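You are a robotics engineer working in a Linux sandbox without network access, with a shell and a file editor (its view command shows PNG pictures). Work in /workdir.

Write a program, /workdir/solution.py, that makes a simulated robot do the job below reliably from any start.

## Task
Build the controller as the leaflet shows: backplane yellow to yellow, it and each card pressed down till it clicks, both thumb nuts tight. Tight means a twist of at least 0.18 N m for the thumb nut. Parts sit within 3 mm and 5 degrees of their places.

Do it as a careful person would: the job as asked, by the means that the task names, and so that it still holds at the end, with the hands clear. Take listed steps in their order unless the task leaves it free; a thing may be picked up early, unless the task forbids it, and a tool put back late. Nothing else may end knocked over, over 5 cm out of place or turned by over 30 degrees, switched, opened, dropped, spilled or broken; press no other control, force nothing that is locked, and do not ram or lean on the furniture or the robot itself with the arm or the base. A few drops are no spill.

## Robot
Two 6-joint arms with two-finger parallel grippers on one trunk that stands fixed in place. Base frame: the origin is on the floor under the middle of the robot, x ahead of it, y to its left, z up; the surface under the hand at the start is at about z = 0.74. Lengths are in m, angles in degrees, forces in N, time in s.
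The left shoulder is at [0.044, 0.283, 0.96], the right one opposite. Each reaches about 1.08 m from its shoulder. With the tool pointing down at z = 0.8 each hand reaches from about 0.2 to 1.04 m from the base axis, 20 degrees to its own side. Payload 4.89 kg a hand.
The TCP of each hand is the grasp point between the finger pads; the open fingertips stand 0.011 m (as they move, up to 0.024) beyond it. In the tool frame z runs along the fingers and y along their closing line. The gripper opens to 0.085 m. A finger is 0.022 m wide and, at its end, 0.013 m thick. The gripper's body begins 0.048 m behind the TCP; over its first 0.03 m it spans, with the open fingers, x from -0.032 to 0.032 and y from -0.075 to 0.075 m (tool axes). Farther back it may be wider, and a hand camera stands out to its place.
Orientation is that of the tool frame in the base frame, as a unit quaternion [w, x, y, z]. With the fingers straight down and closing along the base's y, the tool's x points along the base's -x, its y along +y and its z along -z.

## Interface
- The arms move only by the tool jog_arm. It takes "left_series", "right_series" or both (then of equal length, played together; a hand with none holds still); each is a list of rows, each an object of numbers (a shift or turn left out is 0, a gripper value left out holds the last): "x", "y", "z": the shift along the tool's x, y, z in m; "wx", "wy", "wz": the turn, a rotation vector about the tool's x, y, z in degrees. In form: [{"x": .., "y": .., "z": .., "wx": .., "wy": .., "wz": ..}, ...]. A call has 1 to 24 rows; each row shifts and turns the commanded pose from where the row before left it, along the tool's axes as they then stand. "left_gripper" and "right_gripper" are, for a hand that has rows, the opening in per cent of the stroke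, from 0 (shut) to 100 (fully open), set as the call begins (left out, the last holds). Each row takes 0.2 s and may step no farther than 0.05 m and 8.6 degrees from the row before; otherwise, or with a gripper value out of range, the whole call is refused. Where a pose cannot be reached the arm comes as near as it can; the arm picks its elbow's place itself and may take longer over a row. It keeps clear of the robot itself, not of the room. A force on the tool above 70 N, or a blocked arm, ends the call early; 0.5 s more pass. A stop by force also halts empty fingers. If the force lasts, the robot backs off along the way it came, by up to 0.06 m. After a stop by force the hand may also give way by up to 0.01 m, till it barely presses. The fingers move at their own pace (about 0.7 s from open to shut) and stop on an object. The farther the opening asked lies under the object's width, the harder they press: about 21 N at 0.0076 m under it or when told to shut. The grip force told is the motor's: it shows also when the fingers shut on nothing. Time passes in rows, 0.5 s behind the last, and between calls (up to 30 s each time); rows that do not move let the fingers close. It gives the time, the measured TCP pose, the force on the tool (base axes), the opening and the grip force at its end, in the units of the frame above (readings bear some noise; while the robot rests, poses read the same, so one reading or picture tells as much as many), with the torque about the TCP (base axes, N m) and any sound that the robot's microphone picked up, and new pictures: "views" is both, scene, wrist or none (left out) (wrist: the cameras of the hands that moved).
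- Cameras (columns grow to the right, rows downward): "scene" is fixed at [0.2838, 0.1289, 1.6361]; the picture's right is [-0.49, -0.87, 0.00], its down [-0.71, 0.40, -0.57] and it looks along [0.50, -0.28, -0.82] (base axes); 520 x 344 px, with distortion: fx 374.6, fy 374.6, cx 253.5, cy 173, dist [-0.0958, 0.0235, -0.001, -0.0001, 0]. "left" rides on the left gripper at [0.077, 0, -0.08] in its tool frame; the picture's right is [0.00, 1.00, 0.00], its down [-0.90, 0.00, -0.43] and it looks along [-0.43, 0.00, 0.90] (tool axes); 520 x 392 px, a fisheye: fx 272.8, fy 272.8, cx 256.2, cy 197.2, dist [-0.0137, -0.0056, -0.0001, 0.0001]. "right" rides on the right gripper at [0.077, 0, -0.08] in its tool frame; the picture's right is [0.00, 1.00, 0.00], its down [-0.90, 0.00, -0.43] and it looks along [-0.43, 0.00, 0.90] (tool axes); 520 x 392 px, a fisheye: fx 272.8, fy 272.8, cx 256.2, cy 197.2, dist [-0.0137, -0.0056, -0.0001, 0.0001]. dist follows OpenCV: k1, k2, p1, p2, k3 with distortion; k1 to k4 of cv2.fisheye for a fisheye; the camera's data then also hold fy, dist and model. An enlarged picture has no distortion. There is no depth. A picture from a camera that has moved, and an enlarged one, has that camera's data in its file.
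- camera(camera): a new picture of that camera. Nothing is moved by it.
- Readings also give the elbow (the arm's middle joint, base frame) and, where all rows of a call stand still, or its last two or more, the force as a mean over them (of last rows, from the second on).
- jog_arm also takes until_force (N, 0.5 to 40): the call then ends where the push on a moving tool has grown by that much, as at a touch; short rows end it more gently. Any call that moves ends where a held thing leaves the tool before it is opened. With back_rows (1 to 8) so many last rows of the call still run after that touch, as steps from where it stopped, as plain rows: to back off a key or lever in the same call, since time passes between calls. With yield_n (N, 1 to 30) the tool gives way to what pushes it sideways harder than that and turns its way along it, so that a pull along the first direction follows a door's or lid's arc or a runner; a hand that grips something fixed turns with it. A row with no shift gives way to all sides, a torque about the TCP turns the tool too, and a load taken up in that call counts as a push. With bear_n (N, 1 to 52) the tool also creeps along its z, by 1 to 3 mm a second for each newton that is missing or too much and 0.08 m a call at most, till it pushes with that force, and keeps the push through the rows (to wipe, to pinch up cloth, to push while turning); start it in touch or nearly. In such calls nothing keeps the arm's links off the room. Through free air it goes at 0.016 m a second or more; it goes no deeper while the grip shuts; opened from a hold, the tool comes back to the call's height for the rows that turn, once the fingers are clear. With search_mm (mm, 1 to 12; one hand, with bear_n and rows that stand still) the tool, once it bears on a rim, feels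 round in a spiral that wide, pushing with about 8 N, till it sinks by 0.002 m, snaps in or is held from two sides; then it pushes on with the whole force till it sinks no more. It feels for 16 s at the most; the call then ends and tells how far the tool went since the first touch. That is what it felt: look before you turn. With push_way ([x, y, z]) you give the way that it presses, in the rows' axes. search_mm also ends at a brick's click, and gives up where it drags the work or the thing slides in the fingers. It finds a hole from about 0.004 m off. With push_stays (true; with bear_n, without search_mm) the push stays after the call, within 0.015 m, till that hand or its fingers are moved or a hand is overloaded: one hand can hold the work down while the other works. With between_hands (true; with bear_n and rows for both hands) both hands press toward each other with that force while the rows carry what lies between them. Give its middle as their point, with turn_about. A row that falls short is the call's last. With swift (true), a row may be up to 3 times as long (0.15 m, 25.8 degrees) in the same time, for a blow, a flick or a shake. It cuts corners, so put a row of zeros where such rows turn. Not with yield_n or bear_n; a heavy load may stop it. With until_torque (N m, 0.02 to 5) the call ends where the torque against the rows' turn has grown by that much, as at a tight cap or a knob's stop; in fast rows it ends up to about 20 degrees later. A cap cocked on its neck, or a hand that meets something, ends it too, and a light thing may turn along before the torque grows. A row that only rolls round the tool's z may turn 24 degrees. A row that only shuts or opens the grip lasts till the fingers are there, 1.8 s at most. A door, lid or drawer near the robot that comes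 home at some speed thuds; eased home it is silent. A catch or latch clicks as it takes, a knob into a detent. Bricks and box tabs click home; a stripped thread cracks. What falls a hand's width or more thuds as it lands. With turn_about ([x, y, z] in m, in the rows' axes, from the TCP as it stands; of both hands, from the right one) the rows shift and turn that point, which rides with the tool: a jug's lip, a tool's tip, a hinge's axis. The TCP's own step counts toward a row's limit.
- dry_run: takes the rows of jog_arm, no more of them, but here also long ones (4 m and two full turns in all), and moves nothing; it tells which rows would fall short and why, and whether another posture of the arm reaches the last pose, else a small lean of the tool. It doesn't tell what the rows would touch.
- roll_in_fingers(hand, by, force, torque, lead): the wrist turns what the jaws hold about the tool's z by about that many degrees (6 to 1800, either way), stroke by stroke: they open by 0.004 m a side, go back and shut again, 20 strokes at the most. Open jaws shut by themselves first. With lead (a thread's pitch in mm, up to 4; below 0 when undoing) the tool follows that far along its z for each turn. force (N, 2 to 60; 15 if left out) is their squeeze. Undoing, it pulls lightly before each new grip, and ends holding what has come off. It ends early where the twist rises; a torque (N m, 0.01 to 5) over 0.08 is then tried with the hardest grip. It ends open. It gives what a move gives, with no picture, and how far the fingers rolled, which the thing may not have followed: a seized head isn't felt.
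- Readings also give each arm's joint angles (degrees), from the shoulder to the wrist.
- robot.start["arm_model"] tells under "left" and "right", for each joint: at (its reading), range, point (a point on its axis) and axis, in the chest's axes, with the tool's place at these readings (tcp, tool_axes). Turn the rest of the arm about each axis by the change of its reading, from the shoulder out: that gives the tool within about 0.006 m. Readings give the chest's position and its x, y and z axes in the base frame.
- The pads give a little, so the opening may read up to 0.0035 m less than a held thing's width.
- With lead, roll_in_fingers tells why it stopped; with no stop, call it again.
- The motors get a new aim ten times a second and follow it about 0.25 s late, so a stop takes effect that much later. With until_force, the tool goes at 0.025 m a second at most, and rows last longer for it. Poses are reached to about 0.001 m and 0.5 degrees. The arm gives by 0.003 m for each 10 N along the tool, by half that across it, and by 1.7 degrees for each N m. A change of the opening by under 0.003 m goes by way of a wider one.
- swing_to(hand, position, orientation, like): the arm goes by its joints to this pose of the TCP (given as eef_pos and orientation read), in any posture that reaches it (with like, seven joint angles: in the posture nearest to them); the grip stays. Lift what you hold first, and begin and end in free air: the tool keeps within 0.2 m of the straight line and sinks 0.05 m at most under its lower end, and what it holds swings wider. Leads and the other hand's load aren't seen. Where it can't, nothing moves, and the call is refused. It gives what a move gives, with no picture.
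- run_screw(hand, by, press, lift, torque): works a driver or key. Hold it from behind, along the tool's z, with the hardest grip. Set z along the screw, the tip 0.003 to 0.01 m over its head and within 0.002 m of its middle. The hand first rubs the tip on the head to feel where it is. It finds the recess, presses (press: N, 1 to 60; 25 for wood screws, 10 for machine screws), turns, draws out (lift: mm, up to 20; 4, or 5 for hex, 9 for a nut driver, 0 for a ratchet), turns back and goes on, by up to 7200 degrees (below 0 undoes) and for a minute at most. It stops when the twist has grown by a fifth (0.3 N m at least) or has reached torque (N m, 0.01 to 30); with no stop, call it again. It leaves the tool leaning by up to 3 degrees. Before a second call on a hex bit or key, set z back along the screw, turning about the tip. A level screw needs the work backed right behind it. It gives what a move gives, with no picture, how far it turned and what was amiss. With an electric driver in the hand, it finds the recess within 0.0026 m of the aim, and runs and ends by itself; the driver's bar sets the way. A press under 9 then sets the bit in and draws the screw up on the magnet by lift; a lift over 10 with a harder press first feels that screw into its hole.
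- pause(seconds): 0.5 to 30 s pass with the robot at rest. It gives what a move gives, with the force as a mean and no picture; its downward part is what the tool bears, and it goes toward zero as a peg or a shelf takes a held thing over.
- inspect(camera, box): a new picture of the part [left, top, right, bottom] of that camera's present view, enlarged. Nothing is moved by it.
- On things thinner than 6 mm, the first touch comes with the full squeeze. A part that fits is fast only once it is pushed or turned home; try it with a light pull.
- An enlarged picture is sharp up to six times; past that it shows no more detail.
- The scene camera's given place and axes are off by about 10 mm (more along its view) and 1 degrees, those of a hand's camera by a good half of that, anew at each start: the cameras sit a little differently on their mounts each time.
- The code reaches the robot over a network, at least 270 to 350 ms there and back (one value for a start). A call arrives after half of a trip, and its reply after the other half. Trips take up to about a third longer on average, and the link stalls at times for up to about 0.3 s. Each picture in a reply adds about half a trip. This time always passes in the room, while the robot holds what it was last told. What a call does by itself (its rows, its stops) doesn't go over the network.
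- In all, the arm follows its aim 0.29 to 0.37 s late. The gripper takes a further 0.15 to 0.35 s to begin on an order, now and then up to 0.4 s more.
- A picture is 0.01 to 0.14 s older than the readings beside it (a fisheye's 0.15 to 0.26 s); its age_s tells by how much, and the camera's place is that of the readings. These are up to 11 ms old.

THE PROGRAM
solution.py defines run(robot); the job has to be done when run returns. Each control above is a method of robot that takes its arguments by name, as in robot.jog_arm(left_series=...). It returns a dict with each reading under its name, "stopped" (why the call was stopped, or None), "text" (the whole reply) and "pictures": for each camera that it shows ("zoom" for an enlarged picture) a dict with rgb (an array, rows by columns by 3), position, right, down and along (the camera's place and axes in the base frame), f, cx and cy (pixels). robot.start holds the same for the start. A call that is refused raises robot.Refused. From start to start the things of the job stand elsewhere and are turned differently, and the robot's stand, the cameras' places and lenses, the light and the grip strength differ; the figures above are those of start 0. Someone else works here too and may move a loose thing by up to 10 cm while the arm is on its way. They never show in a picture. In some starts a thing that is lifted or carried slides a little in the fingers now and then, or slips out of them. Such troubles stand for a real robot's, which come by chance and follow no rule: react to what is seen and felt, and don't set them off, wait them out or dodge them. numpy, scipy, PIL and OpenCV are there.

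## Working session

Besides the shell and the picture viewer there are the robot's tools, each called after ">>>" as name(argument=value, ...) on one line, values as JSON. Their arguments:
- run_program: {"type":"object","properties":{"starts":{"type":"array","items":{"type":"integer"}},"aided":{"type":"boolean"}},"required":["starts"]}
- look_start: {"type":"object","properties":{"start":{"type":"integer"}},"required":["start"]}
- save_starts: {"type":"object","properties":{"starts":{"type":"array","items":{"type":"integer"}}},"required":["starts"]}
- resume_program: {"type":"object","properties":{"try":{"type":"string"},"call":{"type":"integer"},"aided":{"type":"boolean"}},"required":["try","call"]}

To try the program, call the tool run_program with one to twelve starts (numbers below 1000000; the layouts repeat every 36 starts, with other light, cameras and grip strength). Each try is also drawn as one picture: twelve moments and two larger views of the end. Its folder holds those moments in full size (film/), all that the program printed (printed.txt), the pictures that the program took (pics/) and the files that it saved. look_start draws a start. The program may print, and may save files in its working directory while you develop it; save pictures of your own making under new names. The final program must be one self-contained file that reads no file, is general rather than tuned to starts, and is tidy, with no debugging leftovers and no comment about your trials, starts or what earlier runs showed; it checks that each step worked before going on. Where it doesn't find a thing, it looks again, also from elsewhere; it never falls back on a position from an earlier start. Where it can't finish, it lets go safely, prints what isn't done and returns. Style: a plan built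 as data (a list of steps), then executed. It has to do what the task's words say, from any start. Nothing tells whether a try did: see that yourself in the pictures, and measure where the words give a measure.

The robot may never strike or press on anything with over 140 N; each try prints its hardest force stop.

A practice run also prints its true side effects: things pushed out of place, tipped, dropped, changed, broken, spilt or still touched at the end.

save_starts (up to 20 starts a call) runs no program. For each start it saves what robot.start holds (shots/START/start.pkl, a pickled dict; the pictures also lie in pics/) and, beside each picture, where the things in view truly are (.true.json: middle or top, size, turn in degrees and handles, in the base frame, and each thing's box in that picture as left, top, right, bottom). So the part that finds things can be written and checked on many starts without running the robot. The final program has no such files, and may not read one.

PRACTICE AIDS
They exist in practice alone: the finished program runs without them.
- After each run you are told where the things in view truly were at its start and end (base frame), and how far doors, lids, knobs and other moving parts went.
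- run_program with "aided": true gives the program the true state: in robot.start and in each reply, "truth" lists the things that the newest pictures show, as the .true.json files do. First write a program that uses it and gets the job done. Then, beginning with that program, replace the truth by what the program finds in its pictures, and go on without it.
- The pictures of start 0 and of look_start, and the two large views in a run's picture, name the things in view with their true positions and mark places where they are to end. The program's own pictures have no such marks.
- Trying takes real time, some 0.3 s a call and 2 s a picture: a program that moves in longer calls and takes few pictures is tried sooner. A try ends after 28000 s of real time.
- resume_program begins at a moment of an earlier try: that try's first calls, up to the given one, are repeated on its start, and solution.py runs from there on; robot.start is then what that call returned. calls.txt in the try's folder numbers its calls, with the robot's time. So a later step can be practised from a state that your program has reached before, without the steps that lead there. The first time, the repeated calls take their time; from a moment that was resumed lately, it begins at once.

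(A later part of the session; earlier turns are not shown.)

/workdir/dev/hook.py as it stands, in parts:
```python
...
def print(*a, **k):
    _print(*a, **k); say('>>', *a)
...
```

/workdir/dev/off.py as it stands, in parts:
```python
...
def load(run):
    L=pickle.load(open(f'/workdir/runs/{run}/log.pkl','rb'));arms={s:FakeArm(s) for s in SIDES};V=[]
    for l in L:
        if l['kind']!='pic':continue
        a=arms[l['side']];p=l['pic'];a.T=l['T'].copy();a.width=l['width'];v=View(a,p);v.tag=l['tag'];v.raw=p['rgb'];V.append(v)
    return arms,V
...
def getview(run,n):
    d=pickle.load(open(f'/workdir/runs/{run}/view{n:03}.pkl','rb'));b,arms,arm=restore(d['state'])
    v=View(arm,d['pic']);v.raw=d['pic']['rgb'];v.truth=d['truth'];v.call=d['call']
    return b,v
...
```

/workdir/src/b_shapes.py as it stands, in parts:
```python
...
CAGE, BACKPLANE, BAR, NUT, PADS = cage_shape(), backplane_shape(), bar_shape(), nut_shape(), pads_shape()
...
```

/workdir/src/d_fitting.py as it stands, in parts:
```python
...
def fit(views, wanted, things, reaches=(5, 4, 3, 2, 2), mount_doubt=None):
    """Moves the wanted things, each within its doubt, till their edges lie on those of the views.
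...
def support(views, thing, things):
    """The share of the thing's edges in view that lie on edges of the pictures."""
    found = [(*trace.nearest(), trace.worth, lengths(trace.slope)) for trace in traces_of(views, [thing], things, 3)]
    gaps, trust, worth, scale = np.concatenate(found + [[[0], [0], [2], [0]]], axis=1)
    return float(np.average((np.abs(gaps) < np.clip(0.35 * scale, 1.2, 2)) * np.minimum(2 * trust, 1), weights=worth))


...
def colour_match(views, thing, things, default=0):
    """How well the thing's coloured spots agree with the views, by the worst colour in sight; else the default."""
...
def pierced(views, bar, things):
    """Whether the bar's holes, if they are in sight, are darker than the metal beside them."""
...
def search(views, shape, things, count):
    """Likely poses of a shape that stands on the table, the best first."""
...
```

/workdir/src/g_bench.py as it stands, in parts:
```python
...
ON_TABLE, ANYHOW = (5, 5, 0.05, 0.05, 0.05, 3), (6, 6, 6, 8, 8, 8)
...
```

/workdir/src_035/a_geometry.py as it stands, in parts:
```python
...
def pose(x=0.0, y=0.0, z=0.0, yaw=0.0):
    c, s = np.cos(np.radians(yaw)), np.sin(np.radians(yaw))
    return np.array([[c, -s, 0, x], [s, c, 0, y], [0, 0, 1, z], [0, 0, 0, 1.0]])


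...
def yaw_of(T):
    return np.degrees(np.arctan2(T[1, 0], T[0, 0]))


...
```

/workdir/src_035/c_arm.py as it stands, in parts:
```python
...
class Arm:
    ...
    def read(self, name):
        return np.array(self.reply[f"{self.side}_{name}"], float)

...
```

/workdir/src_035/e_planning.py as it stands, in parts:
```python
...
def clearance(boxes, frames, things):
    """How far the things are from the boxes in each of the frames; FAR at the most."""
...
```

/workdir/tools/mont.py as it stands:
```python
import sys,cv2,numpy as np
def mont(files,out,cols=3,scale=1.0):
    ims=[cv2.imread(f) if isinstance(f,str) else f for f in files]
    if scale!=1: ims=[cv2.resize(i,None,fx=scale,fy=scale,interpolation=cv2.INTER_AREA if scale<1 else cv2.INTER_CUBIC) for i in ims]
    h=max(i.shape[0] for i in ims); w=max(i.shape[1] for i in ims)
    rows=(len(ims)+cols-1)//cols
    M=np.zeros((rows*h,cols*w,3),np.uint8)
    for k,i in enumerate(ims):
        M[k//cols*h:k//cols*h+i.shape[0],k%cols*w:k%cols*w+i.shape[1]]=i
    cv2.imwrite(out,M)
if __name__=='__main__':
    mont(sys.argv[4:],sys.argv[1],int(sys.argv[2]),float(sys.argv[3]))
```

```bash
cd /workdir; cat src/d_fitting.py src/d_fitting2.py
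```

```text
# ---------------------------------------------------------------- fitting shapes to pictures

VIEW_DOUBT = (0.5, 0.5, 0.5, 0.1, 0.1, 0.1)
HUES = {"red": (0, 14), "orange": (22, 9), "yellow": (46, 13), "green": (143, 25), "blue": (230, 20)}


class View:
    """A picture of a hand camera, with the pose that the tool had: as commanded, unless it was read well off that."""

    def __init__(self, arm, picture):
        read = pose(*np.multiply(picture["position"], 1000))
        read[:3, :3] = np.transpose([picture["right"], picture["down"], picture["along"]])
        error = offset(arm.T, read @ inv(MOUNT))
        share = norm(error[:3]) ** 2 / (norm(error[:3]) ** 2 + 1.6 ** 2)
        self.arm, self.opening = arm, arm.width
        self.tool = nudged(arm.T, error * np.repeat([share, 0.8], 3))
        self.f, self.centre = picture["f"], np.array([picture["cx"], picture["cy"]])
        self.lens = picture.get("dist") if picture.get("model") == "fisheye" else None
        self.rgb = cv2.GaussianBlur(picture["rgb"].astype(np.float32), (0, 0), 0.7)
        self.tones = 16 * np.sqrt(self.rgb + 4)

    @property
    def camera(self):
        return self.tool @ self.arm.mount

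    def frame_of(self, thing):
        """The thing's pose in the camera's frame."""
        return inv(self.arm.mount) @ thing.pose if thing.holder is self.arm else inv(self.camera) @ thing.place

    def project(self, points):
        flat = points[..., :2] / np.maximum(points[..., 2:], 1e-3)
        if self.lens is not None:
            radius = np.maximum(np.linalg.norm(flat, axis=-1, keepdims=True), 1e-9)
            angle = np.arctan(radius)
            flat = flat / radius * angle * np.polyval(np.r_[self.lens[::-1], 1], angle ** 2)
        return flat * self.f + self.centre

    def within(self, pixels, margin=3):
        inside = ((pixels > margin) & (pixels < np.array(self.rgb.shape[1::-1]) - 1 - margin)).all(-1)
        return inside if self.lens is None else inside & (np.linalg.norm(pixels - self.centre, axis=-1) < 270)

    def clear(self, points, things):
        """Which of the points (camera frame) neither the things nor the hand hide."""
        seen = ~hidden(apply(self.arm.mount, points), self.arm.mount[:3, 3], hand_in_view(self.opening))
        for thing in things:
            back = inv(self.frame_of(thing))
            local = apply(back, points)
            behind = seen & hidden(local, back[:3, 3], thing.shape.bounds[None])
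            if behind.any():
                seen[behind] = ~hidden(local[behind], back[:3, 3], thing.shape.boxes)
        return seen

    def shows(self, points, things):
        """The pixels of the points (camera frame), and which of them are in sight."""
        pixels = self.project(points)
        seen = self.within(pixels)
        seen[seen] = self.clear(points[seen], things)
        return pixels, seen

    def likeness(self, colour):
        """How much each pixel has that colour, from 0 to 1, judged against the table's. Glare makes a hue vague."""
        hue, tint, light = cv2.split(cv2.cvtColor(self.rgb / self.arm.table_colour, cv2.COLOR_RGB2HSV))
        if colour in HUES:
            (middle, width), glare = HUES[colour], ramp(self.rgb[..., :2].min(2), 225, 245)
            return np.exp(-(wrap(hue - middle) / (width + 26 * glare)) ** 2) * ramp(tint, 0.08, 0.3)
        grey = ramp(tint, 0.3, 0.15)
        if colour == "dark":
            return grey * ramp(light, 0.75, 0.55)
        if colour == "white":
            return grey * ramp(light, 0.85, 1.15)
        spread = np.abs(light - cv2.blur(light, (3, 3))) if colour == "even" else cv2.blur(
            np.abs(light - cv2.blur(light, (5, 5))), (3, 3))
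        even = ramp(spread, 0.04, 0.01) * ramp(light, 0.5, 0.7)
        return even * (grey if colour == "even" else ramp(tint, 0.1, 0.05))


def ramp(value, zero, one):
    return np.clip((value - zero) / (one - zero), 0, 1)


def disc(size):
    return cv2.getStructuringElement(cv2.MORPH_ELLIPSE, (round(size) | 1,) * 2)


def sample(image, pixels):
    grid = np.ascontiguousarray(pixels, np.float32).reshape(len(pixels), -1, 2)
    return cv2.remap(image, grid, None, cv2.INTER_LINEAR, borderMode=cv2.BORDER_REPLICATE).reshape(
        pixels.shape[:-1] + image.shape[2:])


class Trace:
    """The pieces of edge that a view shows of a thing and of what it holds, and the picture's edges beside each."""

    def __init__(self, view, thing, things, reach):
        self.view, self.thing, self.frame = view, thing, view.frame_of(thing) @ thing.pivot
        riders = [apply(rider.pose, rider.shape.pieces) for rider in things if rider.holder is thing]
        ends = apply(view.frame_of(thing), np.concatenate([thing.shape.pieces] + riders))
        pixels = view.project(ends)
        run = pixels[:, 1] - pixels[:, 0]
        shown = view.within(pixels).all(1) & (np.linalg.norm(run, axis=1) > 2)
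        if thing.shape is not PADS:
            shown[shown] = view.clear(ends[shown].reshape(-1, 3), things).reshape(-1, 2).all(1)
        self.count = int(shown.sum())
        if not self.count:
            return
        self.points, pixels, run = ends[shown].mean(1), pixels[shown], run[shown]
        normal = run[:, ::-1] * [-1, 1] / np.linalg.norm(run, axis=1, keepdims=True)
        middle = view.project(self.points)
        self.slope = np.stack([((view.project(self.points + 0.01 * axis) - middle) * normal).sum(1) / 0.01
                               for axis in np.eye(3)], 1)
        self.worth = np.ones(self.count)
        if thing.holder is view.arm and thing.shape is not PADS:
            # An edge that is seen nearly from the pads' plane tells nothing of a slide along them.
            own = self.slope @ self.frame[:3, :3]
            own *= np.abs(own) > 0.14 * lengths(own)[:, None]
            self.slope, self.worth = own @ self.frame[:3, :3].T, np.where(own[:, ::2].any(1), 1, 0.3)
        beside = np.arange(-reach - 1.0, reach + 1.1, 0.5)
        strip = (middle[:, None, None] + run[:, None, None] * np.linspace(-0.5, 0.5, 7)[:, None, None]
                 + normal[:, None, None] * beside[:, None])
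        profile = sample(view.tones, strip).mean(1)
        steep = np.linalg.norm(profile[:, 2:] - profile[:, :-2], axis=2)
        before, here, after = steep[:, :-2], steep[:, 1:-1], steep[:, 2:]
        self.strength = np.minimum(here / 14, 1) * ((here >= before) & (here > after) & (here > 2.5))
        self.beside = beside[2:-2] + np.clip(0.25 * (before - after) / np.minimum(before - 2 * here + after, -1e-6),
                                             -0.25, 0.25)
        self.reach = reach

    def lever(self, frame):
        """Pixels that each piece moves for a twist of its thing in that frame (given in the camera's)."""
        slope = self.slope @ frame[:3, :3]
        return np.c_[slope, np.radians(np.cross(apply(inv(frame), self.points), slope))]

    def nearest(self):
        """How far beside each piece its edge lies, and how plain that is."""
        best = (np.sqrt(self.strength) * np.exp(-2 * (self.beside / self.reach) ** 2)).argmax(1)
        rows = np.arange(self.count)
        return self.beside[rows, best], self.strength[rows, best]

    def votes(self, twists):
        """How many pieces meet an edge after each of these twists of the thing."""
        echo = cv2.GaussianBlur(self.strength.astype(np.float32), (0, 0), 2.5, sigmaY=0.01)
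        echo = np.pad(echo - echo.mean(1, keepdims=True), ((0, 0), (1, 1)))
        shifts = (twists @ self.lever(self.frame).T).astype(np.float32)
        columns = np.clip(np.rint(2 * shifts + echo.shape[1] // 2), 0, echo.shape[1] - 1).astype(np.int16)
        return echo[np.arange(self.count), columns].sum(1)


def traces_of(views, wanted, things, reach):
    traces = [Trace(view, thing, things, reach) for view in views for thing in wanted]
    return [trace for trace in traces if trace.count]


def sweep(view, thing, things, spans, count=1):
    """Poses of the thing, within spans about its pivot, at which many of its edges meet the picture's."""
    spans = np.array(spans, float)
    probe = Trace(view, thing, things, 1)
    if not probe.count:
        return [thing.pose]
    pixels = np.abs(probe.lever(probe.frame))[probe.worth == probe.worth.max()] * spans
    steps = np.minimum(np.ceil(np.percentile(pixels, 75, axis=0) / 1.5), 15).astype(int)
    grid = np.array(list(itertools.product(*(np.arange(-n, n + 1) for n in steps))))
    shares = grid / np.maximum(steps, 1)
    trace = Trace(view, thing, things, int(min(np.percentile(pixels.sum(1), 90), 70)) + 3)
    votes = trace.votes(shares * spans)
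    votes, poses = votes - 0.03 * votes.max() * (shares ** 2).sum(1), []
    for _ in range(count):
        best = votes.argmax()
        poses.append(thing.twisted(spans * shares[best]))
        votes[np.abs(grid - grid[best]).max(1) < 3] = -np.inf
    return poses


def fit(views, wanted, things, reaches=(5, 4, 3, 2, 2), mount_doubt=None):
    """Moves the wanted things, each within its doubt, till their edges lie on those of the views.

    With mount_doubt the camera's mount and the views' poses are fitted too.
    """
    doubts = list(wanted.values())
    if mount_doubt is not None:
        doubts += [VIEW_DOUBT] * len(views) + [mount_doubt]
    prior = np.diag(np.maximum(np.concatenate(doubts), 1e-4) ** -2.0)
    moved = np.zeros(len(prior))
    for reach in reaches:
        traces = traces_of(views, wanted, things, reach)
        if not traces:
            return
        blocks = []
        for trace in traces:
            block = np.zeros((trace.count, len(doubts), 6))
            block[:, list(wanted).index(trace.thing)] = trace.lever(trace.frame)
            if mount_doubt is not None:
                block[:, -1] = -trace.lever(np.eye(4))
                if trace.thing.holder is not trace.view.arm:
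                    block[:, len(wanted) + views.index(trace.view)] = -trace.lever(inv(trace.view.arm.mount))
            blocks.append(block.reshape(trace.count, -1))
        J = np.concatenate(blocks)
        gaps, trust = np.concatenate([trace.nearest() for trace in traces], axis=1)
        step = np.zeros(len(prior))
        for _ in range(6):
            weighted = J.T * trust / (1 + ((gaps - J @ step) / (0.22 * reach)) ** 2)
            step = np.linalg.solve(weighted @ J + prior, weighted @ gaps - prior @ moved)
        moved += step
        changes = step.reshape(-1, 6)
        for thing, change in zip(wanted, changes):
            thing.pose = thing.twisted(change)
        if mount_doubt is not None:
            for view, change in zip(views, changes[len(wanted):]):
                view.tool = view.tool @ twist(change)
            views[0].arm.mount = views[0].arm.mount @ twist(changes[-1])


def support(views, thing, things):
    """The share of the thing's edges in view that lie on edges of the pictures."""
    found = [(*trace.nearest(), trace.worth, lengths(trace.slope)) for trace in traces_of(views, [thing], things, 3)]
    gaps, trust, worth, scale = np.concatenate(found + [[[0], [0], [2], [0]]], axis=1)
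    return float(np.average((np.abs(gaps) < np.clip(0.35 * scale, 1.2, 2)) * np.minimum(2 * trust, 1), weights=worth))


def best_fit(view, thing, things, rivals, doubt, handicap):
    """Fits the thing from its pose and from the rival ones, and keeps what the view supports best."""
    trials = []
    for thing.pose in [thing.pose] + rivals:
        fit([view], {thing: doubt}, things, (7, 5, 4, 3, 2, 2))
        trials.append((support([view], thing, things) - handicap * bool(trials), thing.pose))
    thing.pose = max(trials, key=lambda trial: trial[0])[1]


def match(view, thing, things, spans, doubt):
    """Moves the thing to the pose within the spans that the view supports best."""
    best_fit(view, thing, things, sweep(view, thing, things, spans, 4), doubt, 0.02)


def match_held(view, part, things):
    """Finds how a part lies in the fingers. Where the view tells little of that, only a few slides are tried."""
    eye = inv(view.frame_of(part))[:3, 3] - part.shape.middle
    if part.shape is NUT or part.step.drop and abs(eye[0]) < norm(eye) / 2:
        slides = pose(*view.tool[2, :3] * (-6, 0, -6)), pose(x=3), pose(x=-3)
        best_fit(view, part, things, [slide @ part.pose for slide in slides], (2, 0.3, 0.7, 0.2, 1, 0.2), 0.06)
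    else:
        match(view, part, things, (5, 0, 7, 0, 6, 0), (2, 0.3, 2, 0.25, 1.5, 0.25))


def colour_match(views, thing, things, default=0):
    """How well the thing's coloured spots agree with the views, by the worst colour in sight; else the default."""
    matches = []
    for colour, points in thing.shape.colours.items():
        values = []
        for view in views:
            pixels, seen = view.shows(apply(view.frame_of(thing), points), things)
            values += list(sample(view.likeness(colour), pixels[:, None])[seen, 0])
        if values:
            matches.append(np.mean(values))
    return float(min(matches, default=default))


def recognised(views, thing, things, least=0.5):
    return support(views, thing, things) > least and colour_match(views, thing, things, 1) > 0.12


def pierced(views, bar, things):
    """Whether the bar's holes, if they are in sight, are darker than the metal beside them."""
    contrasts = {}
    for view, x in itertools.product(views, (-STUD, STUD)):
        points = spots((0.88 * x, 0.92 * x), [0], 9.7) + spots((x - 1.5, x, x + 1.5), (-1.5, 0, 1.5), 9.7)
        pixels, seen = view.shows(apply(view.frame_of(bar), points), things)
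        light = sample(view.rgb, pixels[:, None]).sum((1, 2))
        if seen.all():
            contrasts[x] = max(contrasts.get(x, 0), 1 - light[2:].min() / light[:2].mean())
    return sum(contrasts.values()) >= 0.17 * len(contrasts)


def calibrate(view):
    """Finds where the camera sits on its hand from a view of the open fingers. Tells how well that went."""
    arm = view.arm
    pads = Thing("pads", PADS, np.eye(4), arm)
    trials = []
    for depth in range(-20, 21, 4):
        arm.mount = MOUNT @ pose(z=depth)
        arm.mount = inv(sweep(view, pads, [], (10, 10, 0, 0, 0, 0))[0]) @ arm.mount
        fit([view], {pads: np.zeros(6)}, [], (8, 6, 4, 3, 2, 2), mount_doubt=(3, 3, 3, 0.7, 0.7, 0.7))
        trials.append((support([view], pads, []), arm.mount))
    share, arm.mount = max(trials, key=lambda trial: trial[0])
    return share


# ---------------------------------------------------------------- searching the table

CELL = 3.0
BENCH = np.stack(np.meshgrid(np.arange(480, 1170, CELL), np.arange(-840, 480, CELL), indexing="ij"), -1)


def bench_map(views, things, height, feature):
    """A feature of the views, laid on the level plane at that height and averaged. It is 0 where none sees."""
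    points = np.dstack([BENCH, np.full(BENCH.shape[:2], TABLE + height)])
    total = weights = 0
    for view in views:
        local = apply(inv(view.camera), points)
        coarse = local[1::3, 1::3]
        seen = view.shows(coarse.reshape(-1, 3), things)[1].reshape(coarse.shape[:2])
        weight = cv2.resize(seen.astype(np.float32), BENCH.shape[1::-1]) ** 2 / (local ** 2).sum(2) ** 2
        total, weights = total + weight * feature(view, view.project(local)), weights + weight
    return total / np.maximum(weights, 1e-20)


def edge_feature(view, pixels):
    """Edges as complex numbers: their plainness, turned by twice their direction."""
    tones = sample(view.tones, pixels)
    square = ((cv2.Sobel(tones, -1, 0, 1) + 1j * cv2.Sobel(tones, -1, 1, 0)) ** 2).mean(2)
    return -square / (np.abs(square) + 40 ** 2)


def seen_from_above(shape):
    """The middles and directions of a shape's level edges that show from above, grouped by height."""
    pieces = shape.pieces[np.abs(shape.pieces[:, 0, 2] - shape.pieces[:, 1, 2]) < 0.1]
    pieces = pieces[~hidden(pieces.mean(1) + [0, 0, 0.3], np.array([0, 0, 1e6]), shape.boxes * [1.001, 1.001, 1])]
    pieces = pieces[::max(1, len(pieces) // 120)]
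    middles, runs = pieces.mean(1), pieces[:, 1] - pieces[:, 0]
    return middles, np.exp(2j * np.arctan2(runs[:, 1], runs[:, 0]))


def search(views, shape, things, count):
    """Likely poses of a shape that stands on the table, the best first."""
    middles, directions = seen_from_above(shape)
    levels = np.round(middles[:, 2] / 5) * 5
    edges = {level: bench_map(views, things, level, edge_feature) for level in set(levels)}
    margin = 50
    edges = {level: [np.pad(cv2.GaussianBlur(part.astype(np.float32), (0, 0), 0.7), margin)
                     for part in (image.real, image.imag)] for level, image in edges.items()}
    layers = []
    for colour, points in shape.colours.items():
        image = bench_map(views, things, points[0, 2], lambda view, pixels: sample(view.likeness(colour), pixels))
        layers.append((np.pad(image.astype(np.float32), margin), points, 0.5 / len(points) / len(shape.colours)))
    rows, columns = BENCH.shape[:2]
    best, best_yaw = np.zeros((rows, columns), np.float32), np.zeros((rows, columns))
    for yaw in np.arange(0, 360, 360 if shape is NUT else 2.5):
        score = np.zeros((rows, columns), np.float32)

        def add(image, point, weight):
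            i, j = np.rint(apply(pose(yaw=yaw), point)[:2] / CELL).astype(int) + margin
            cv2.scaleAdd(image[i:i + rows, j:j + columns], weight, score, score)

        for middle, level, direction in zip(middles, levels, directions * np.exp(2j * np.radians(yaw))):
            add(edges[level][0], middle, direction.real / len(middles))
            add(edges[level][1], middle, direction.imag / len(middles))
        for image, points, weight in layers:
            for point in points:
                add(image, point, weight)
        best_yaw[score > best], best = yaw, np.maximum(best, score)
    poses = []
    for _ in range(count):
        cell = np.unravel_index(best.argmax(), best.shape)
        poses.append((float(best[cell]), pose(*BENCH[cell], TABLE, best_yaw[cell])))
        best[np.linalg.norm(BENCH - BENCH[cell], axis=2) < 25] = 0
    return poses


def table_colour(views):
    """The colour of the table, which fills most of the bench."""
    points = np.c_[BENCH[70:160:3, ::3].reshape(-1, 2), np.full(BENCH[70:160:3, ::3].size // 2, TABLE)]
    colours = []
    for view in views:
        pixels, seen = view.shows(apply(inv(view.camera), points), [])
        colours.append(sample(view.rgb, pixels[seen][:, None])[:, 0])
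    return np.median(np.concatenate(colours), axis=0)


# ---------------------------------------------------------------- searching the space around a spot

BINS = 12
LINES = np.array([apply(pose(yaw=137.508 * k), (np.sqrt(1 - z * z), 0, z))      # spread evenly over a half sphere
                  for k, z in enumerate(np.linspace(0, 1, 110))])


def edge_maps(view, size):
    """For each direction in the picture, how much nearer each pixel is to such an edge than those around it."""
    square = ((cv2.Sobel(view.tones, -1, 1, 0) + 1j * cv2.Sobel(view.tones, -1, 0, 1)) ** 2).mean(2)
    plain, maps = ramp(np.abs(square) ** 0.5, 10, 35), []
    for angle in np.arange(BINS) * 2 * np.pi / BINS:
        along = (plain * ramp(-np.cos(np.angle(square) - angle), 0.55, 0.9)).astype(np.float32)
        near = cv2.GaussianBlur(cv2.dilate(along, disc(size)), (0, 0), size / 4)
        maps.append(near - 0.7 * cv2.GaussianBlur(near, (0, 0), 2.5 * size))
    return np.array(maps)


class Space:
    """A grid of points over the table, with what the views show at each that the known things don't account for."""

    def __init__(self, views, things, spot, spacing):
        steps, levels = np.arange(-40, 40) * spacing, np.arange(0, 80 + 30 * spacing, spacing)
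        z, x, y = np.meshgrid(TABLE + levels, spot[0] + steps, spot[1] + steps, indexing="ij")
        self.views, self.spacing, self.strides = views, spacing, np.array([80, 1, 80 * 80])
        self.points = np.stack([x, y, z], -1).reshape(-1, 3)
        self.depth = np.full(len(self.points), np.inf)
        for thing in things:
            local = apply(inv(thing.place), self.points)
            near = np.flatnonzero(((local > thing.shape.bounds[0] - 4) & (local < thing.shape.bounds[1] + 4)).all(1))
            for low, high in thing.shape.boxes:
                outside = np.maximum(low - local[near], local[near] - high).max(1)
                self.depth[near] = np.minimum(self.depth[near], outside)
        self.pixels, self.slopes, seen = [], [], []
        for view in views:
            local = apply(inv(view.camera), self.points)
            pixels = view.project(local)
            coarse = local.reshape(z.shape + (3,))[::2, ::2, ::2]
            shown = view.shows(coarse.reshape(-1, 3), things)[1].reshape(coarse.shape[:3])
            seen.append(shown.repeat(2, 0).repeat(2, 1).repeat(2, 2)[:len(z)].ravel() & view.within(pixels))
            columns, rows = np.rint(np.where(seen[-1][:, None], pixels, 0)).astype(np.int32).T
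            self.pixels.append(rows * view.rgb.shape[1] + columns)
            self.slopes.append(np.array([(view.project(local + axis) - pixels) @ (1, 1j)
                                         for axis in view.camera[:3, :3]], np.complex64))
        self.weights = (seen / np.maximum(np.sum(seen, 0), 2.5)).astype(np.float32)

    def volume(self, values):
        """The views' values averaged, as bytes. A point in a known thing counts against, one on it for nothing."""
        mean = (self.weights * values).sum(0)
        mean = np.where(self.depth < -1.5, -1, np.where(self.depth < 2, np.minimum(mean, 0), mean))
        return np.rint(100 + 100 * mean).astype(np.uint16)

    def edges(self):
        """A volume for the edges along each of the LINES."""
        maps = [edge_maps(view, self.spacing * np.median(np.abs(slopes).max(0))).reshape(BINS, -1)
                for view, slopes in zip(self.views, self.slopes)]
        return [self.volume([edge[np.rint(np.angle(line @ slopes) * (BINS / np.pi)).astype(int) % BINS, pixels]
                             for edge, slopes, pixels in zip(maps, self.slopes, self.pixels)])
                for line in LINES.astype(np.float32)]

    def colour(self, colour):
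        return self.volume([1.3 * cv2.blur(view.likeness(colour), (5, 5)).ravel()[pixels] - 0.3
                            for view, pixels in zip(self.views, self.pixels)])


def attitudes(shape, spacing):
    """Rotations that move the shape's corners by about two spacings each. Half turns about its z are left out."""
    half = np.ptp(shape.bounds, axis=0) / 2
    step, roll_step = np.degrees(2 * spacing / half.max()), min(45, np.degrees(2 * spacing / np.sort(half)[1]))
    angles = [(yaw, pitch, roll) for pitch in np.linspace(-90, 90, round(180 / step) | 1)
              for yaw in np.arange(0, 180, step / max(np.cos(np.radians(pitch)), 0.05))
              for roll in np.linspace(0, 360, 4 * round(90 / roll_step), endpoint=False)]
    return Rotation.from_euler("ZYX", angles, degrees=True).as_matrix() @ pose(yaw=90 * (half[1] > half[0]))[:3, :3]


def search_space(views, shape, things, spot, count=30):
    """Likely poses of a shape that lies anyhow near the spot, the best first."""
    space = Space(views, things, spot, 2.0 if shape is NUT else 4.0)
    pieces = shape.pieces[np.linspace(0, len(shape.pieces) - 1, 50).astype(int)]
    runs, (colour, coloured) = pieces[:, 1] - pieces[:, 0], next(iter(shape.colours.items()))
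    points = np.r_[pieces.mean(1), coloured[::max(1, len(coloured) // 9)]] - shape.middle
    edges, tint, found = space.edges(), space.colour(colour), []
    for R in attitudes(shape, space.spacing):
        shifts = np.rint(points @ R.T / space.spacing).astype(int) @ space.strides
        first, last = -shifts.min(), len(tint) - shifts.max()
        if first >= last:
            continue
        total = np.zeros(last - first, np.uint16)
        volumes = [edges[k] for k in np.abs(runs @ R.T @ LINES.T).argmax(1)]
        for shift, volume in itertools.zip_longest(shifts, volumes, fillvalue=tint):
            total += volume[first + shift:last + shift]
        best = total.argmax()
        T = np.eye(4)
        T[:3] = np.c_[R, space.points[first + best] - R @ shape.middle]
        found.append((float(total[best]), T))
    scores, poses = map(np.array, zip(*found))
    outlines, chosen = shape.pieces[::10, 0] @ poses[:, :3, :3].transpose(0, 2, 1) + poses[:, None, :3, 3], []
    for _ in range(count):
        best = scores.argmax()
        chosen.append(poses[best])
        scores[lengths(outlines - outlines[best]).max(1) < 4.5 * space.spacing] = -np.inf
    return chosen


def turned(shape, T, **angles):
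    """The pose turned about the shape's middle."""
    return T @ pose(*shape.middle) @ turn(**angles) @ pose(*-shape.middle)


def lookalikes(shape, T):
    """Poses near this one, or turned over, in which the shape would look much the same."""
    ways = (T, turned(shape, T, x=180), turned(shape, T, y=180), T @ pose(yaw=180))[:2 if shape is NUT else 4]
    near = [T @ pose(x, y) for x, y in ((5, 0), (-5, 0), (0, 5), (0, -5))]
    return [way @ pose(z=z) for way in ways for z in (0, 5, -5)] + near


def distinct(found, shape):
    """The scored poses without those that have the shape's middle where an earlier one has it."""
    middles = np.array([apply(T, shape.middle) for _, T in found])
    return [entry for k, entry in enumerate(found) if (lengths(middles[:k] - middles[k]) > 12).all()]


def likelihood(views, thing, things):
    """How well the thing's edges and colour agree with the views.

    It is less where little of the thing is in sight and where it would float or lie inside another thing.
    It is none in the place of another part.
    """
    middles = [apply(other.place, other.shape.middle) for other in things if other.step and other is not thing]
    if any(norm(middle - apply(thing.place, thing.shape.middle)) < 8 for middle in middles):
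        return 0
    in_sight = sum(trace.count for trace in traces_of(views, [thing], things, 1)) / len(views) / len(thing.shape.pieces)
    agreement = support(views, thing, things) + 0.3 * ramp(colour_match(views, thing, things), 0.1, 0.5)
    over, beside = (clearance(thing.shape.boxes, thing.place, others)
                    for others in ([BENCH_TOP], [other for other in things if other is not thing]))
    amiss = max(0, -2 * over - 4, -beside - 7.5, min(over, beside) - 4)
    return agreement * ramp(in_sight, 0, 0.12) - min(0.04 * amiss, 0.4)


def label_votes(views, card, things):
    """Above 0 if the lettering on the card's handle is on the face that its pose says, below 0 if on the other."""
    votes, patch = 0, np.moveaxis(np.mgrid[1:2, -18:19, 73:85], 0, -1).reshape(-1, 3)
    for view, way in itertools.product(views, (1, -1)):
        frame = view.frame_of(card)
        eye = inv(frame)[:3, 3] - card.shape.middle
        pixels, seen = view.shows(apply(frame, patch * (5.8 * way, 1, 1)), things)
        light, pairs = sample(view.rgb, pixels[:, None]).sum((1, 2)), seen[24:] & seen[:-24]
        if pairs.mean() > 0.35 and way * eye[0] > 0.2 * norm(eye):
            contrast = np.mean(np.abs(light[24:] - light[:-24]) / (light[24:] + light[:-24]), where=pairs)
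            votes += eye[0] / norm(eye) * min(contrast - 0.035, 0.06)
    return votes
```

```bash
cd /workdir; head -20 runs/037_start243/log.txt | cut -c1-220; cat dev/off.py; cat dev/see.py; python3 dev/see.py a 3 1 1 037_start243:2,3,4,5,37,38
```

```text
[14 26s v5]   find cage True [ 748. -255.  740.] yaw -92 tilt 0 5s
[14 26s v5]   find card rack True [734.  49. 740.] yaw 90 tilt 0 5s
[14 26s v5]   find cassette stand True [ 860. -481.  740.] yaw -90 tilt 0 6s
[14 26s v5]   find backplane True [ 705. -515.  740.] yaw 88 tilt 0 4s
[14 26s v5]   find retaining bar True [869. 376. 740.] yaw -1 tilt 0 10s
[14 26s v5]   find thumb nut True [879. 173. 740.] yaw -0 tilt 0 1s
[14 26s v5]   find thumb nut True [637. 170. 740.] yaw -0 tilt 0 1s
[14 26s v5] == install backplane right lean 0 w 38 from [ 705. -515.  740.] yaw 88 tilt 0 to [ 749. -227.  751.] yaw -92 tilt 0 (7s)
[18 69s v6]   fit backplane  [ 0.2 -0.1 -0.  -0.   0.   0. ] sup 0.83 col 0.94 err [ 0.8  0.2 -0.4] yaw -0.5 tilt 0
[22 79s v7]   fit backplane  [-0.2  0.3  0.  -0.  -0.   0. ] sup 0.92 col 0.80 err [ 0.5 -0.  -0.4] yaw -0.4 tilt 0
[25 88s v7]   grip 0 Ft [-0.3  0.  -0. ] M [6.  0.7 4. ] w 38.3
[29 98s v8]   fit cage  [-0.1 -0.3 -0.   0.  -0.  -0.1] sup 0.81 col 0.95 err [ 0.6 -0.4  0.2] yaw 0.0 tilt 0
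[32 108s v9]   fit cage  [-0.9  0.   0.  -0.   0.  -0. ] sup 0.70 col 0.99 err [0.7 0.5 0.3] yaw -0.0 tilt 0
[32 108s v9]   fit backplane HELD [-0.1 -0.1  0.6  0.4 -0.1  0.1] sup 0.75 col 0.87 err [ 0.3 -0.2 -0.6] yaw 0.1 tilt 0
[34 114s v9]   touch 3.7 short F [-1.  -0.4 -0.7]
[37 119s v9]    ! heard: snap
[37 119s v9]   ease False Ft [ 3.5  0.9 -3.3] M [-21.9 -23.2  -0.2] w 38.3
[37 119s v9]   down at 1.5
[38 121s v9]   grip 43 Ft [0.7 0.5 0.1] M [-2.1 -1.9 -2. ] w 42.8
[39 123s v9] == install red card right lean 0 w 12 from [734.  32. 745.] yaw -90 tilt 0 to [ 751. -157.  754.] yaw -92 tilt 0 (0s)
"""offline helpers: exec this"""
import pickle,sys,glob,json,time
for f in sorted(glob.glob('/workdir/src/[a-y]*.py')): exec(compile(open(f).read(),f,'exec'))
np.set_printoptions(suppress=True,precision=2,linewidth=170)
sys.path.insert(0,'/workdir/tools')
from mont import mont
class FakeArm(Arm):
    width=85
    def __init__(s,side): s.side=side;s.mount=MOUNT.copy();s.T=pose(520,480 if side=='left' else -480,1050)@DOWN;s.width=85
def load(run):
    L=pickle.load(open(f'/workdir/runs/{run}/log.pkl','rb'));arms={s:FakeArm(s) for s in SIDES};V=[]
    for l in L:
        if l['kind']!='pic':continue
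        a=arms[l['side']];p=l['pic'];a.T=l['T'].copy();a.width=l['width'];v=View(a,p);v.tag=l['tag'];v.raw=p['rgb'];V.append(v)
    return arms,V
def covered(things): return heights(things)>0
def layout(n):
    T={}
    for f in glob.glob(f'/workdir/shots/{n%36}/pics/*.true.json'):
        for t in json.load(open(f))['things']:
            c=np.array(t['centre'])*1000;T[(t['name'],round(c[0]),round(c[1]))]=pose(c[0],c[1],round(t['foot_top_z'][0]*1000),t['yaw'])
    W={}
    for (k,_,_),p in T.items(): W.setdefault(k.replace(' plug-in card',''),[]).append(p)
    return W
def draw(view,shown,things,scale=1,gamma=1):
    im=cv2.resize(view.raw[:,:,::-1],None,fx=scale,fy=scale,interpolation=cv2.INTER_CUBIC).copy()
    if gamma!=1: im=(255*(im/255.)**gamma).astype('uint8')
    for t in shown:
        P=apply(view.frame_of(t),t.shape.pieces);P=(P[:,:1]+(P[:,1:]-P[:,:1])*np.linspace(0,1,3)[:,None]).reshape(-1,3)
        P=P[view.clear(P,things)]
        for u in (view.project(P)+.5)*scale-.5:
            if 0<=u[0]<im.shape[1]-1 and 0<=u[1]<im.shape[0]-1: im[int(u[1]+.5),int(u[0]+.5)]=(255,0,255)
    return im
def bench_of(n):
    """a Bench at the true poses of layout n"""
    W=layout(n);b=Bench();b.sought=[]
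    b.cage.pose=W['card cage'][0]
    rack=Thing('card rack',RACK,pose(*(W['white'][0][:2,3]+W['blue'][0][:2,3])/2,740,-90));stand=Thing('stand',STAND,pose(*(W['fan cassette'][0][:2,3]+W['air filter'][0][:2,3])/2,740,-90))
    for p in b.parts:
        p.pose=W[p.name.replace(' card','')].pop()
        if p.shape in (FAN,FILTER): p.hand_to(stand)
        elif 'card' in p.name: p.hand_to(rack);p.pose[1,3]=0
    b.things=[b.cage,rack,stand]+b.parts;b.rack=rack
    return b
def mapim(b,tag,extra=()):
    im=np.dstack([b.table*150]*3).astype('uint8')
    for w in b.wall:
        for bx in w.shape.boxes[::3]: im[covered([Thing('',Shape([bx]),pose())])]=(0,0,200)
    im[covered(extra)]=(255,160,0);im[covered(b.things)]=(0,200,0)
    im=im[::-1,::-1].copy();cv2.putText(im,str(tag),(4,220),0,.5,(0,255,255));return im
def restore(state):
    arms={s:FakeArm(s) for s in SIDES};b=Bench();b.sought=[];things=[]
    for s,(T,mount,tc,w) in state['arms'].items(): a=arms[s];a.T,a.mount,a.table_colour,a.width=T,mount,tc,w
    for name,shape,p,h,k in state['things']:
        t=b.cage if name=='cage' else b.parts[k] if k is not None else Thing(name,eval(shape));t.pose=p;things.append(t)
    for t,(_,_,_,h,_) in zip(things,state['things']): t.holder=None if h is None else arms[h] if isinstance(h,str) else things[h]
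    b.things=things
    return b,arms,arms[state['side']]
def getview(run,n):
    d=pickle.load(open(f'/workdir/runs/{run}/view{n:03}.pkl','rb'));b,arms,arm=restore(d['state'])
    v=View(arm,d['pic']);v.raw=d['pic']['rgb'];v.truth=d['truth'];v.call=d['call']
    return b,v
def getstate(run,n):
    d=pickle.load(open(f'/workdir/runs/{run}/state{n:03}.pkl','rb'));b,arms,arm=restore(d['state'])
    b.table=d['table'];b.wall=[Thing('wall',Shape([x for x in w if x[0,0]<1167],spacing=400),pose(z=TABLE)) for w in d['wall']]
    return b,arms
exec(open('/workdir/dev/off.py').read())
# see.py out cols scale overlay run:n,n,n ...   (overlay 2: state of the NEXT view, i.e. after the fit)
ims=[]
for a in sys.argv[5:]:
    run,ns=a.split(':')
    for n in ns.split(','):
        b,v=getview(run,int(n));im=draw(v,b.things if sys.argv[4]=='1' else [],b.things,float(sys.argv[3]))
        cv2.putText(im,f'{run} v{n}',(4,14),0,.45,(0,255,255));ims.append(im)
mont(ims,f'/workdir/v/{sys.argv[1]}.png',int(sys.argv[2]))
```

View /workdir/v/a.png

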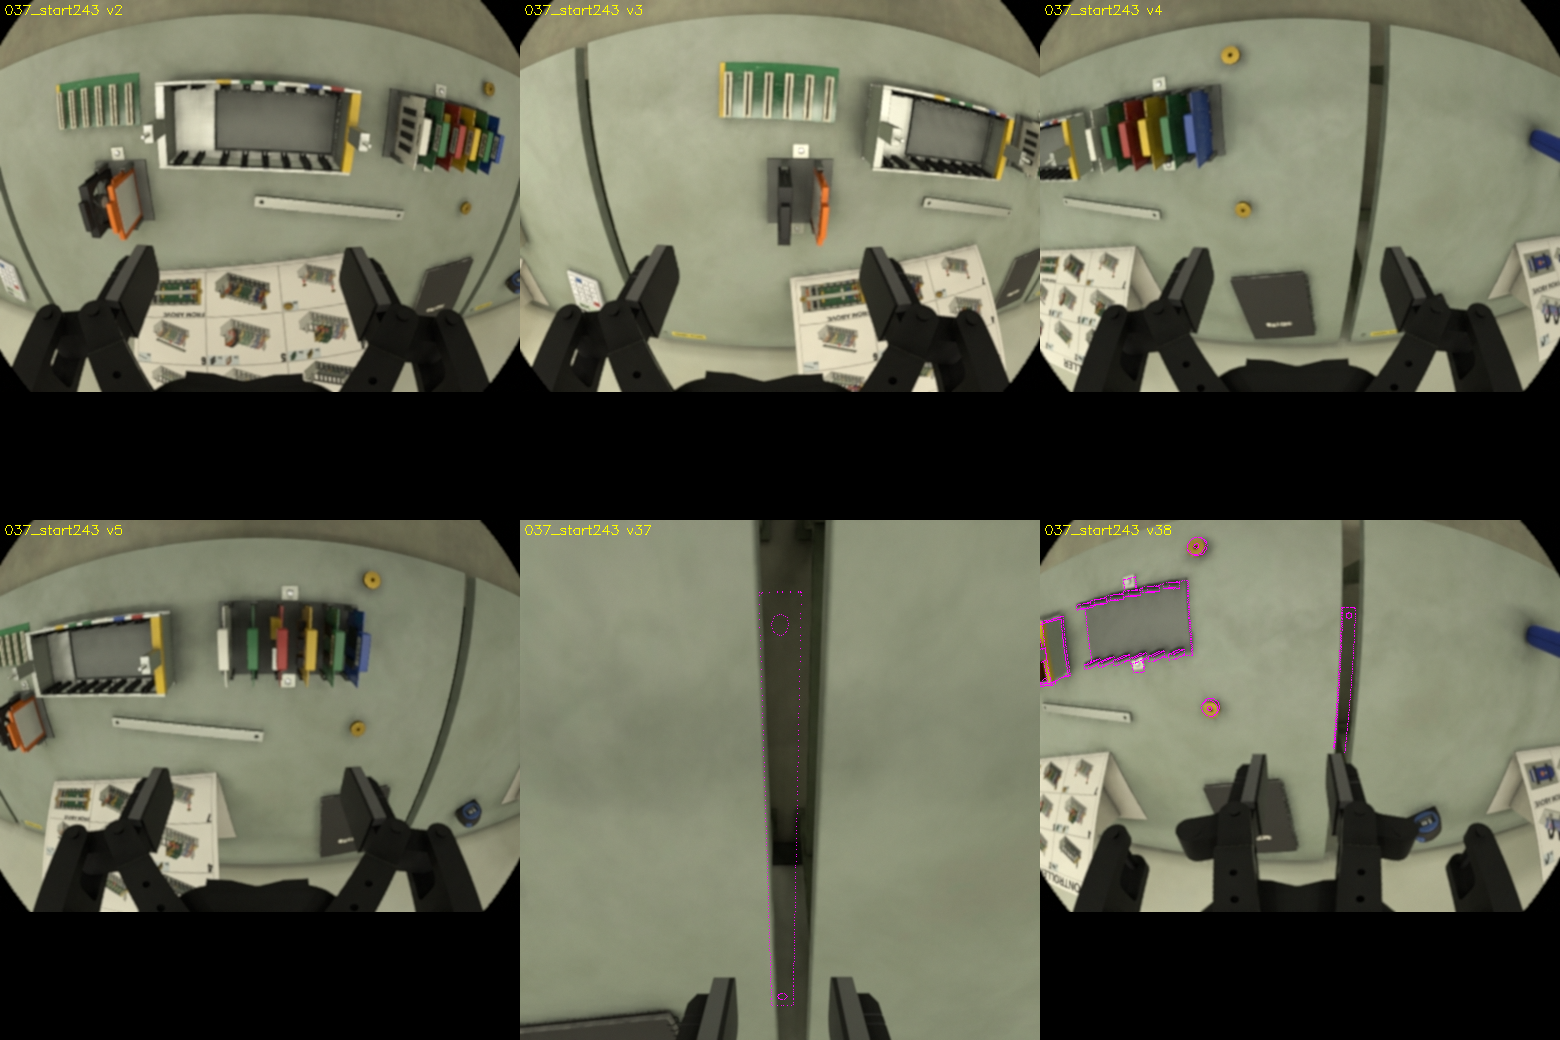

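```bash
cd /workdir; grep -n "^BAR" -A6 src/b_shapes.py; ls dev; cat > dev/t_bar.py <<'E'
exec(open('/workdir/dev/off.py').read())
run=sys.argv[1]
b,v5=getview(run,6)
views=[]
arms={}
for n in (2,3,4,5):
    bb,v=getview(run,n); views.append(v)
_,vv=getview(run,6)
d=pickle.load(open(f'/workdir/runs/{run}/view006.pkl','rb'))
for v in views: v.arm.table_colour=d['state']['arms'][v.arm.side][2]
bar=[p for p in b.parts if p.shape is BAR][0]
others=[t for t in b.things if t is not bar and t.shape is not NUT]
for score,bar.pose in search(views,BAR,others,40):
    if score>0.6 and clearance(BAR.boxes,bar.pose,others)>-8:
        fit(views,{bar:ON_TABLE},others+[bar],(7,5,4,3,2,2))
        print(round(score,2),bar.pose[:2,3].round(),round(yaw_of(bar.pose)),'sup %.2f col %.2f'%(support(views,bar,others+[bar]),colour_match(views,bar,others+[bar],1)),pierced(views,bar,others+[bar]))
E
OMP_NUM_THREADS=1 python3 dev/t_bar.py 037_start243
```

```text
__pycache__
cal1.py
common.py
conf.py
downs.py
drops.py
drops2.py
drops3.py
drops4.py
e4.py
e5.py
ev.py
exp_nut.py
faces.pkl
faces.py
faces2.pkl
faces2.py
faces3.py
faces4.py
fit0.py
found0.0.pkl
found0.3.pkl
found0.4.pkl
found1.0.pkl
found1.1.pkl
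found1.2.pkl
found11.0.pkl
found11.1.pkl
found11.2.pkl
found11.4.pkl
found3.0.pkl
found3.1.pkl
found3.4.pkl
found5.0.pkl
found5.1.pkl
found5.2.pkl
found5.3.pkl
found5.4.pkl
found6.0.pkl
found6.1.pkl
found6.2.pkl
found6.3.pkl
found7.0.pkl
found7.1.pkl
found7.2.pkl
found7.3.pkl
found9.0.pkl
found9.1.pkl
found9.2.pkl
found9.3.pkl
found9.4.pkl
held.py
held0.pkl
held1.pkl
held2.py
held_sum.py
held_sum2.py
held_var.py
held_var2.py
hook.py
inject.py
inject2.py
joint.pkl
joint.py
lay.py
lib0.py
map0.pkl
map1.pkl
map10.pkl
map11.pkl
map12.pkl
map13.pkl
map14.pkl
map15.pkl
map16.pkl
map17.pkl
map18.pkl
map19.pkl
map2.pkl
map20.pkl
map21.pkl
map22.pkl
map23.pkl
map24.pkl
map25.pkl
map26.pkl
map27.pkl
map28.pkl
map29.pkl
map3.pkl
map30.pkl
map31.pkl
map32.pkl
map33.pkl
map4.pkl
map5.pkl
map6.pkl
map7.pkl
map8.pkl
map9.pkl
maps.py
meas.py
mkscenes.py
moved.py
nuts.py
nutz.py
off.py
pers
person.py
plan_all.py
resc.py
resc.sh
scenes.pkl
see.py
seenut.py
slides.py
src_ctx4
src_ctx7
sum.py
surv.py
t1.npy
t1.py
t2.py
t_cage.py
t_cage2.py
t_surv.py
why.py
why2.py
whyr.py
x1.py
x2.py
x3.py
x4.py
x5.py
0.89 [ 886. -123.] 86 sup 0.49 col 0.87 True
0.84 [1018.  375.] 0 sup 0.75 col 0.36 False
0.83 [991. 375.] 0 sup 0.76 col 0.34 False
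0.82 [ 883. -144.] -93 sup 0.44 col 0.84 True
0.82 [958. 376.] -1 sup 0.76 col 0.33 False
0.8 [ 886. -104.] -93 sup 0.48 col 0.80 True
0.8 [930. 376.] 179 sup 0.77 col 0.29 False
0.8 [1044.  375.] 0 sup 0.72 col 0.33 False
0.8 [902. 376.] -1 sup 0.75 col 0.25 False
0.79 [787. 377.] 180 sup 0.81 col 0.08 False
0.79 [ 882. -177.] 84 sup 0.42 col 0.92 False
0.79 [815. 377.] 0 sup 0.79 col 0.14 False
0.78 [869. 376.] -1 sup 0.76 col 0.23 True
0.77 [842. 377.] 180 sup 0.78 col 0.19 False
0.76 [887. -73.] -93 sup 0.42 col 0.79 False
0.76 [754. 377.] 0 sup 0.76 col 0.05 False
0.74 [ 879. -204.] 84 sup 0.39 col 0.94 False
0.74 [723. 377.] 180 sup 0.73 col 0.06 False
0.72 [889. -43.] -92 sup 0.36 col 0.80 False
0.71 [1079.  375.] 0 sup 0.73 col 0.31 False
0.7 [721. 407.] -1 sup 0.35 col 0.50 False
0.7 [ 876. -237.] 84 sup 0.34 col 0.95 False
0.7 [761. 406.] -1 sup 0.38 col 0.49 False
0.69 [788. 406.] -1 sup 0.36 col 0.48 False
0.69 [576. 224.] 90 sup 0.55 col 0.68 False
0.69 [885. 360.] 2 sup 0.29 col 0.39 True
0.69 [767. 357.] 0 sup 0.31 col 0.55 False
0.69 [815. 405.] 179 sup 0.35 col 0.47 False
0.69 [576. 196.] 90 sup 0.55 col 0.65 False
0.69 [737. 357.] 0 sup 0.30 col 0.54 False
0.69 [848. 405.] -1 sup 0.35 col 0.46 False
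0.69 [ 684. -262.] 92 sup 0.29 col 0.54 False
0.68 [802. 357.] 0 sup 0.32 col 0.55 False
0.68 [882. 404.] -1 sup 0.34 col 0.44 False
0.68 [1034.  403.] 0 sup 0.33 col 0.41 False
0.68 [891.  -8.] -92 sup 0.29 col 0.85 False
0.68 [ 682. -234.] -88 sup 0.24 col 0.64 False
0.68 [576. 170.] 90 sup 0.53 col 0.65 False
0.68 [974. 357.] 0 sup 0.33 col 0.52 False
0.68 [943. 360.] -178 sup 0.28 col 0.32 True
```

```bash
cd /workdir; grep -n -A45 "WINDOW bar" runs/037_start242/log.txt | cut -c1-200 | head -90
```

```text
151:[323 720s v42] WINDOW bar 124 -3.3
152-[328 728s v43]   fit cage  [-0.6 -1.4  0.  -0.  -0.   0. ] sup 0.90 col 0.00 err [-0.6  0.8  0.3] yaw -0.3 tilt 0
153-[328 728s v43]   fit retaining bar HELD [-0.2  0.  -0.   0.  -0.1  0.1] sup 0.76 col 0.10 err [-0.3  0.9 -0.4] yaw 0.4 tilt 0
154-[331 739s v43]   touch 7.1 short F [-0.2 -0.4 -0.8]
155-[337 750s v43]   ease True Ft [ 0.1  0.9 -7.6] M [-3.9 14.5 -3. ] w 18.1
156-[338 751s v43]   touch 7.1 short F [-0.9  0.   0.8]
157-[344 762s v43]   ease False Ft [ 1.4 -0.1 -8.1] M [-3.   8.7  3. ] w 18.1
158-[344 762s v43]   down at 0.5
159-[345 764s v43]   grip 28 Ft [0.6 0.5 0.3] M [-0.4 -0.9  1. ] w 28.2
160-[347 765s v44]   fit cage  [ 0.5 -0.2  0.   0.  -0.  -0.1] sup 0.70 col 0.00 err [-0.9  0.4  0.3] yaw -0.4 tilt 0
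161-[347 765s v44]   fit retaining bar  [ 0.4  6.8  0.1  0.   0.  -3.3] sup 0.94 col 0.18 err [-0.3  0.9 -0. ] yaw 0.3 tilt 0
162-[347 765s v44]   studs NOT
163-[347 765s v44] >> Trouble: the retaining bar is not on both studs.
164-[358 786s v49]     ranked [(0.95, 178), (0.88, 178), (0.87, 178), (0.87, 178), (0.82, 2)] 10s
165-[358 786s v49]     ranked [(0.98, 178), (0.98, 178), (0.98, 178), (0.98, 178), (0.98, 178)] 22s
166-[358 786s v49]   guesses retaining bar at [ 801.7 -280.1  790. ]: ['[ 771. -358.  852.] yaw -112 tilt 178', '[ 782. -330.  852.] yaw 68 tilt 178', '[ 802. -280.  852.] yaw 68 tilt 178'] 55s
167-[368 831s v54]     ranked [(0.79, 178), (0.79, 178), (0.79, 179), (0.79, 178), (0.79, 178)] 5s
168-[368 831s v54]   confirm retaining bar True [ 770. -361.  843.] yaw -112 tilt 2 holder None err [-32.4 -80.1   1.3] yaw 0.4 tilt 0 5s
169-[368 831s v54] == install retaining bar right lean 2 w 18 from [ 770. -361.  843.] yaw -112 tilt 2 to [ 809. -282.  842.] yaw 72 tilt 0 (0s) rescue
170-[374 851s v55]   grip 0 Ft [-0.2 -0.  -0.6] M [-0.9  0.4  0. ] w 18.1
171-[380 864s v56]   fit cage  [ 0.7 -0.4  0.  -0.  -0.  -0.1] sup 0.89 col 0.00 err [-0.5  0.1  0.3] yaw -0.4 tilt 0
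172-[380 864s v56]   fit retaining bar HELD [-0.   0.1 -0.   0.  -0.  -0.1] sup 0.47 col 0.17 err [27.  82.6  0.7] yaw 0.7 tilt 1
173-[382 871s v56]   touch 5.8 short F [0.6 0.1 0.6]
174-[388 882s v56]   ease True Ft [-0.3  0.3 -4. ] M [ 0.2 35.7 -6. ] w 18.1
175-[390 885s v56]   touch 14.6 short F [ 1.1 -0.2  1.9]
176-[396 896s v56]   ease False Ft [-0.6  0.4 -9.1] M [-4.5 27.8  1. ] w 18.1
177-[396 896s v56]   down at 8.4
178-[399 899s v57]   fit cage  [-1.1  0.3  0.  -0.  -0.  -0.1] sup 0.83 col 0.00 err [0.1 1.  0.3] yaw -0.4 tilt 0
179-[399 899s v57]   fit retaining bar HELD [ 0.   0.  -0.   0.  -0.  -0.1] sup 0.38 col 0.04 err [27.4 84.  -4.2] yaw -0.5 tilt 5
180-[402 909s v57]   touch 14.3 short F [ 0.8  0.5 -0.2]
181-[408 919s v57]   ease False Ft [ 1.   0.4 -8.2] M [-3.5 21.2  3. ] w 18.1
182-[408 919s v57]   down at 7.7
183-[411 923s v58]   fit cage  [-0.  -0.   0.  -0.  -0.   0.1] sup 0.89 col 0.00 err [0.1 1.  0.3] yaw -0.4 tilt 0
184-[411 923s v58]   fit retaining bar HELD [ 0.1 -0.   0.  -0.  -0.  -0. ] sup 0.41 col 0.10 err [27.2 83.1 -5.1] yaw -0.5 tilt 5
185-[415 933s v58]   touch 14.5 short F [0.7 0.5 0. ]
186-[421 944s v58]   ease True Ft [-0.3  0.4 -3.3] M [ 1.8 24.7  1. ] w 18.1
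187-[422 945s v58]   touch 13.5 short F [ 0.7 -0.5  0.6]
188-[428 956s v58]   ease True Ft [-0.4  0.8 -7.7] M [-2.6 20.9  1. ] w 18.1
189-[429 957s v58]   touch 13.5 short F [0.2 0.4 1.3]
190-[435 968s v58]   ease False Ft [ 0.1  0.4 -8.9] M [-2.6 24.   3. ] w 18.1
191-[435 968s v58]   down at 7.2
192-[438 971s v59]   fit cage  [ 0.1 -0.2  0.   0.  -0.1  0.1] sup 0.79 col 0.00 err [-0.1  1.   0.3] yaw -0.3 tilt 0
193-[438 971s v59]   fit retaining bar HELD [ 0.2 -0.   0.  -0.  -0.  -0. ] sup 0.40 col 0.16 err [27.2 83.1 -3.1] yaw -0.4 tilt 5
194-[441 980s v59]   touch 13.8 short F [-1.   0.5  0.6]
195-[447 991s v59]   ease False Ft [-1.9 -0.4 -8.3] M [ 1.8 12.   0. ] w 18.1
196-[447 991s v59]   down at 7.2
```

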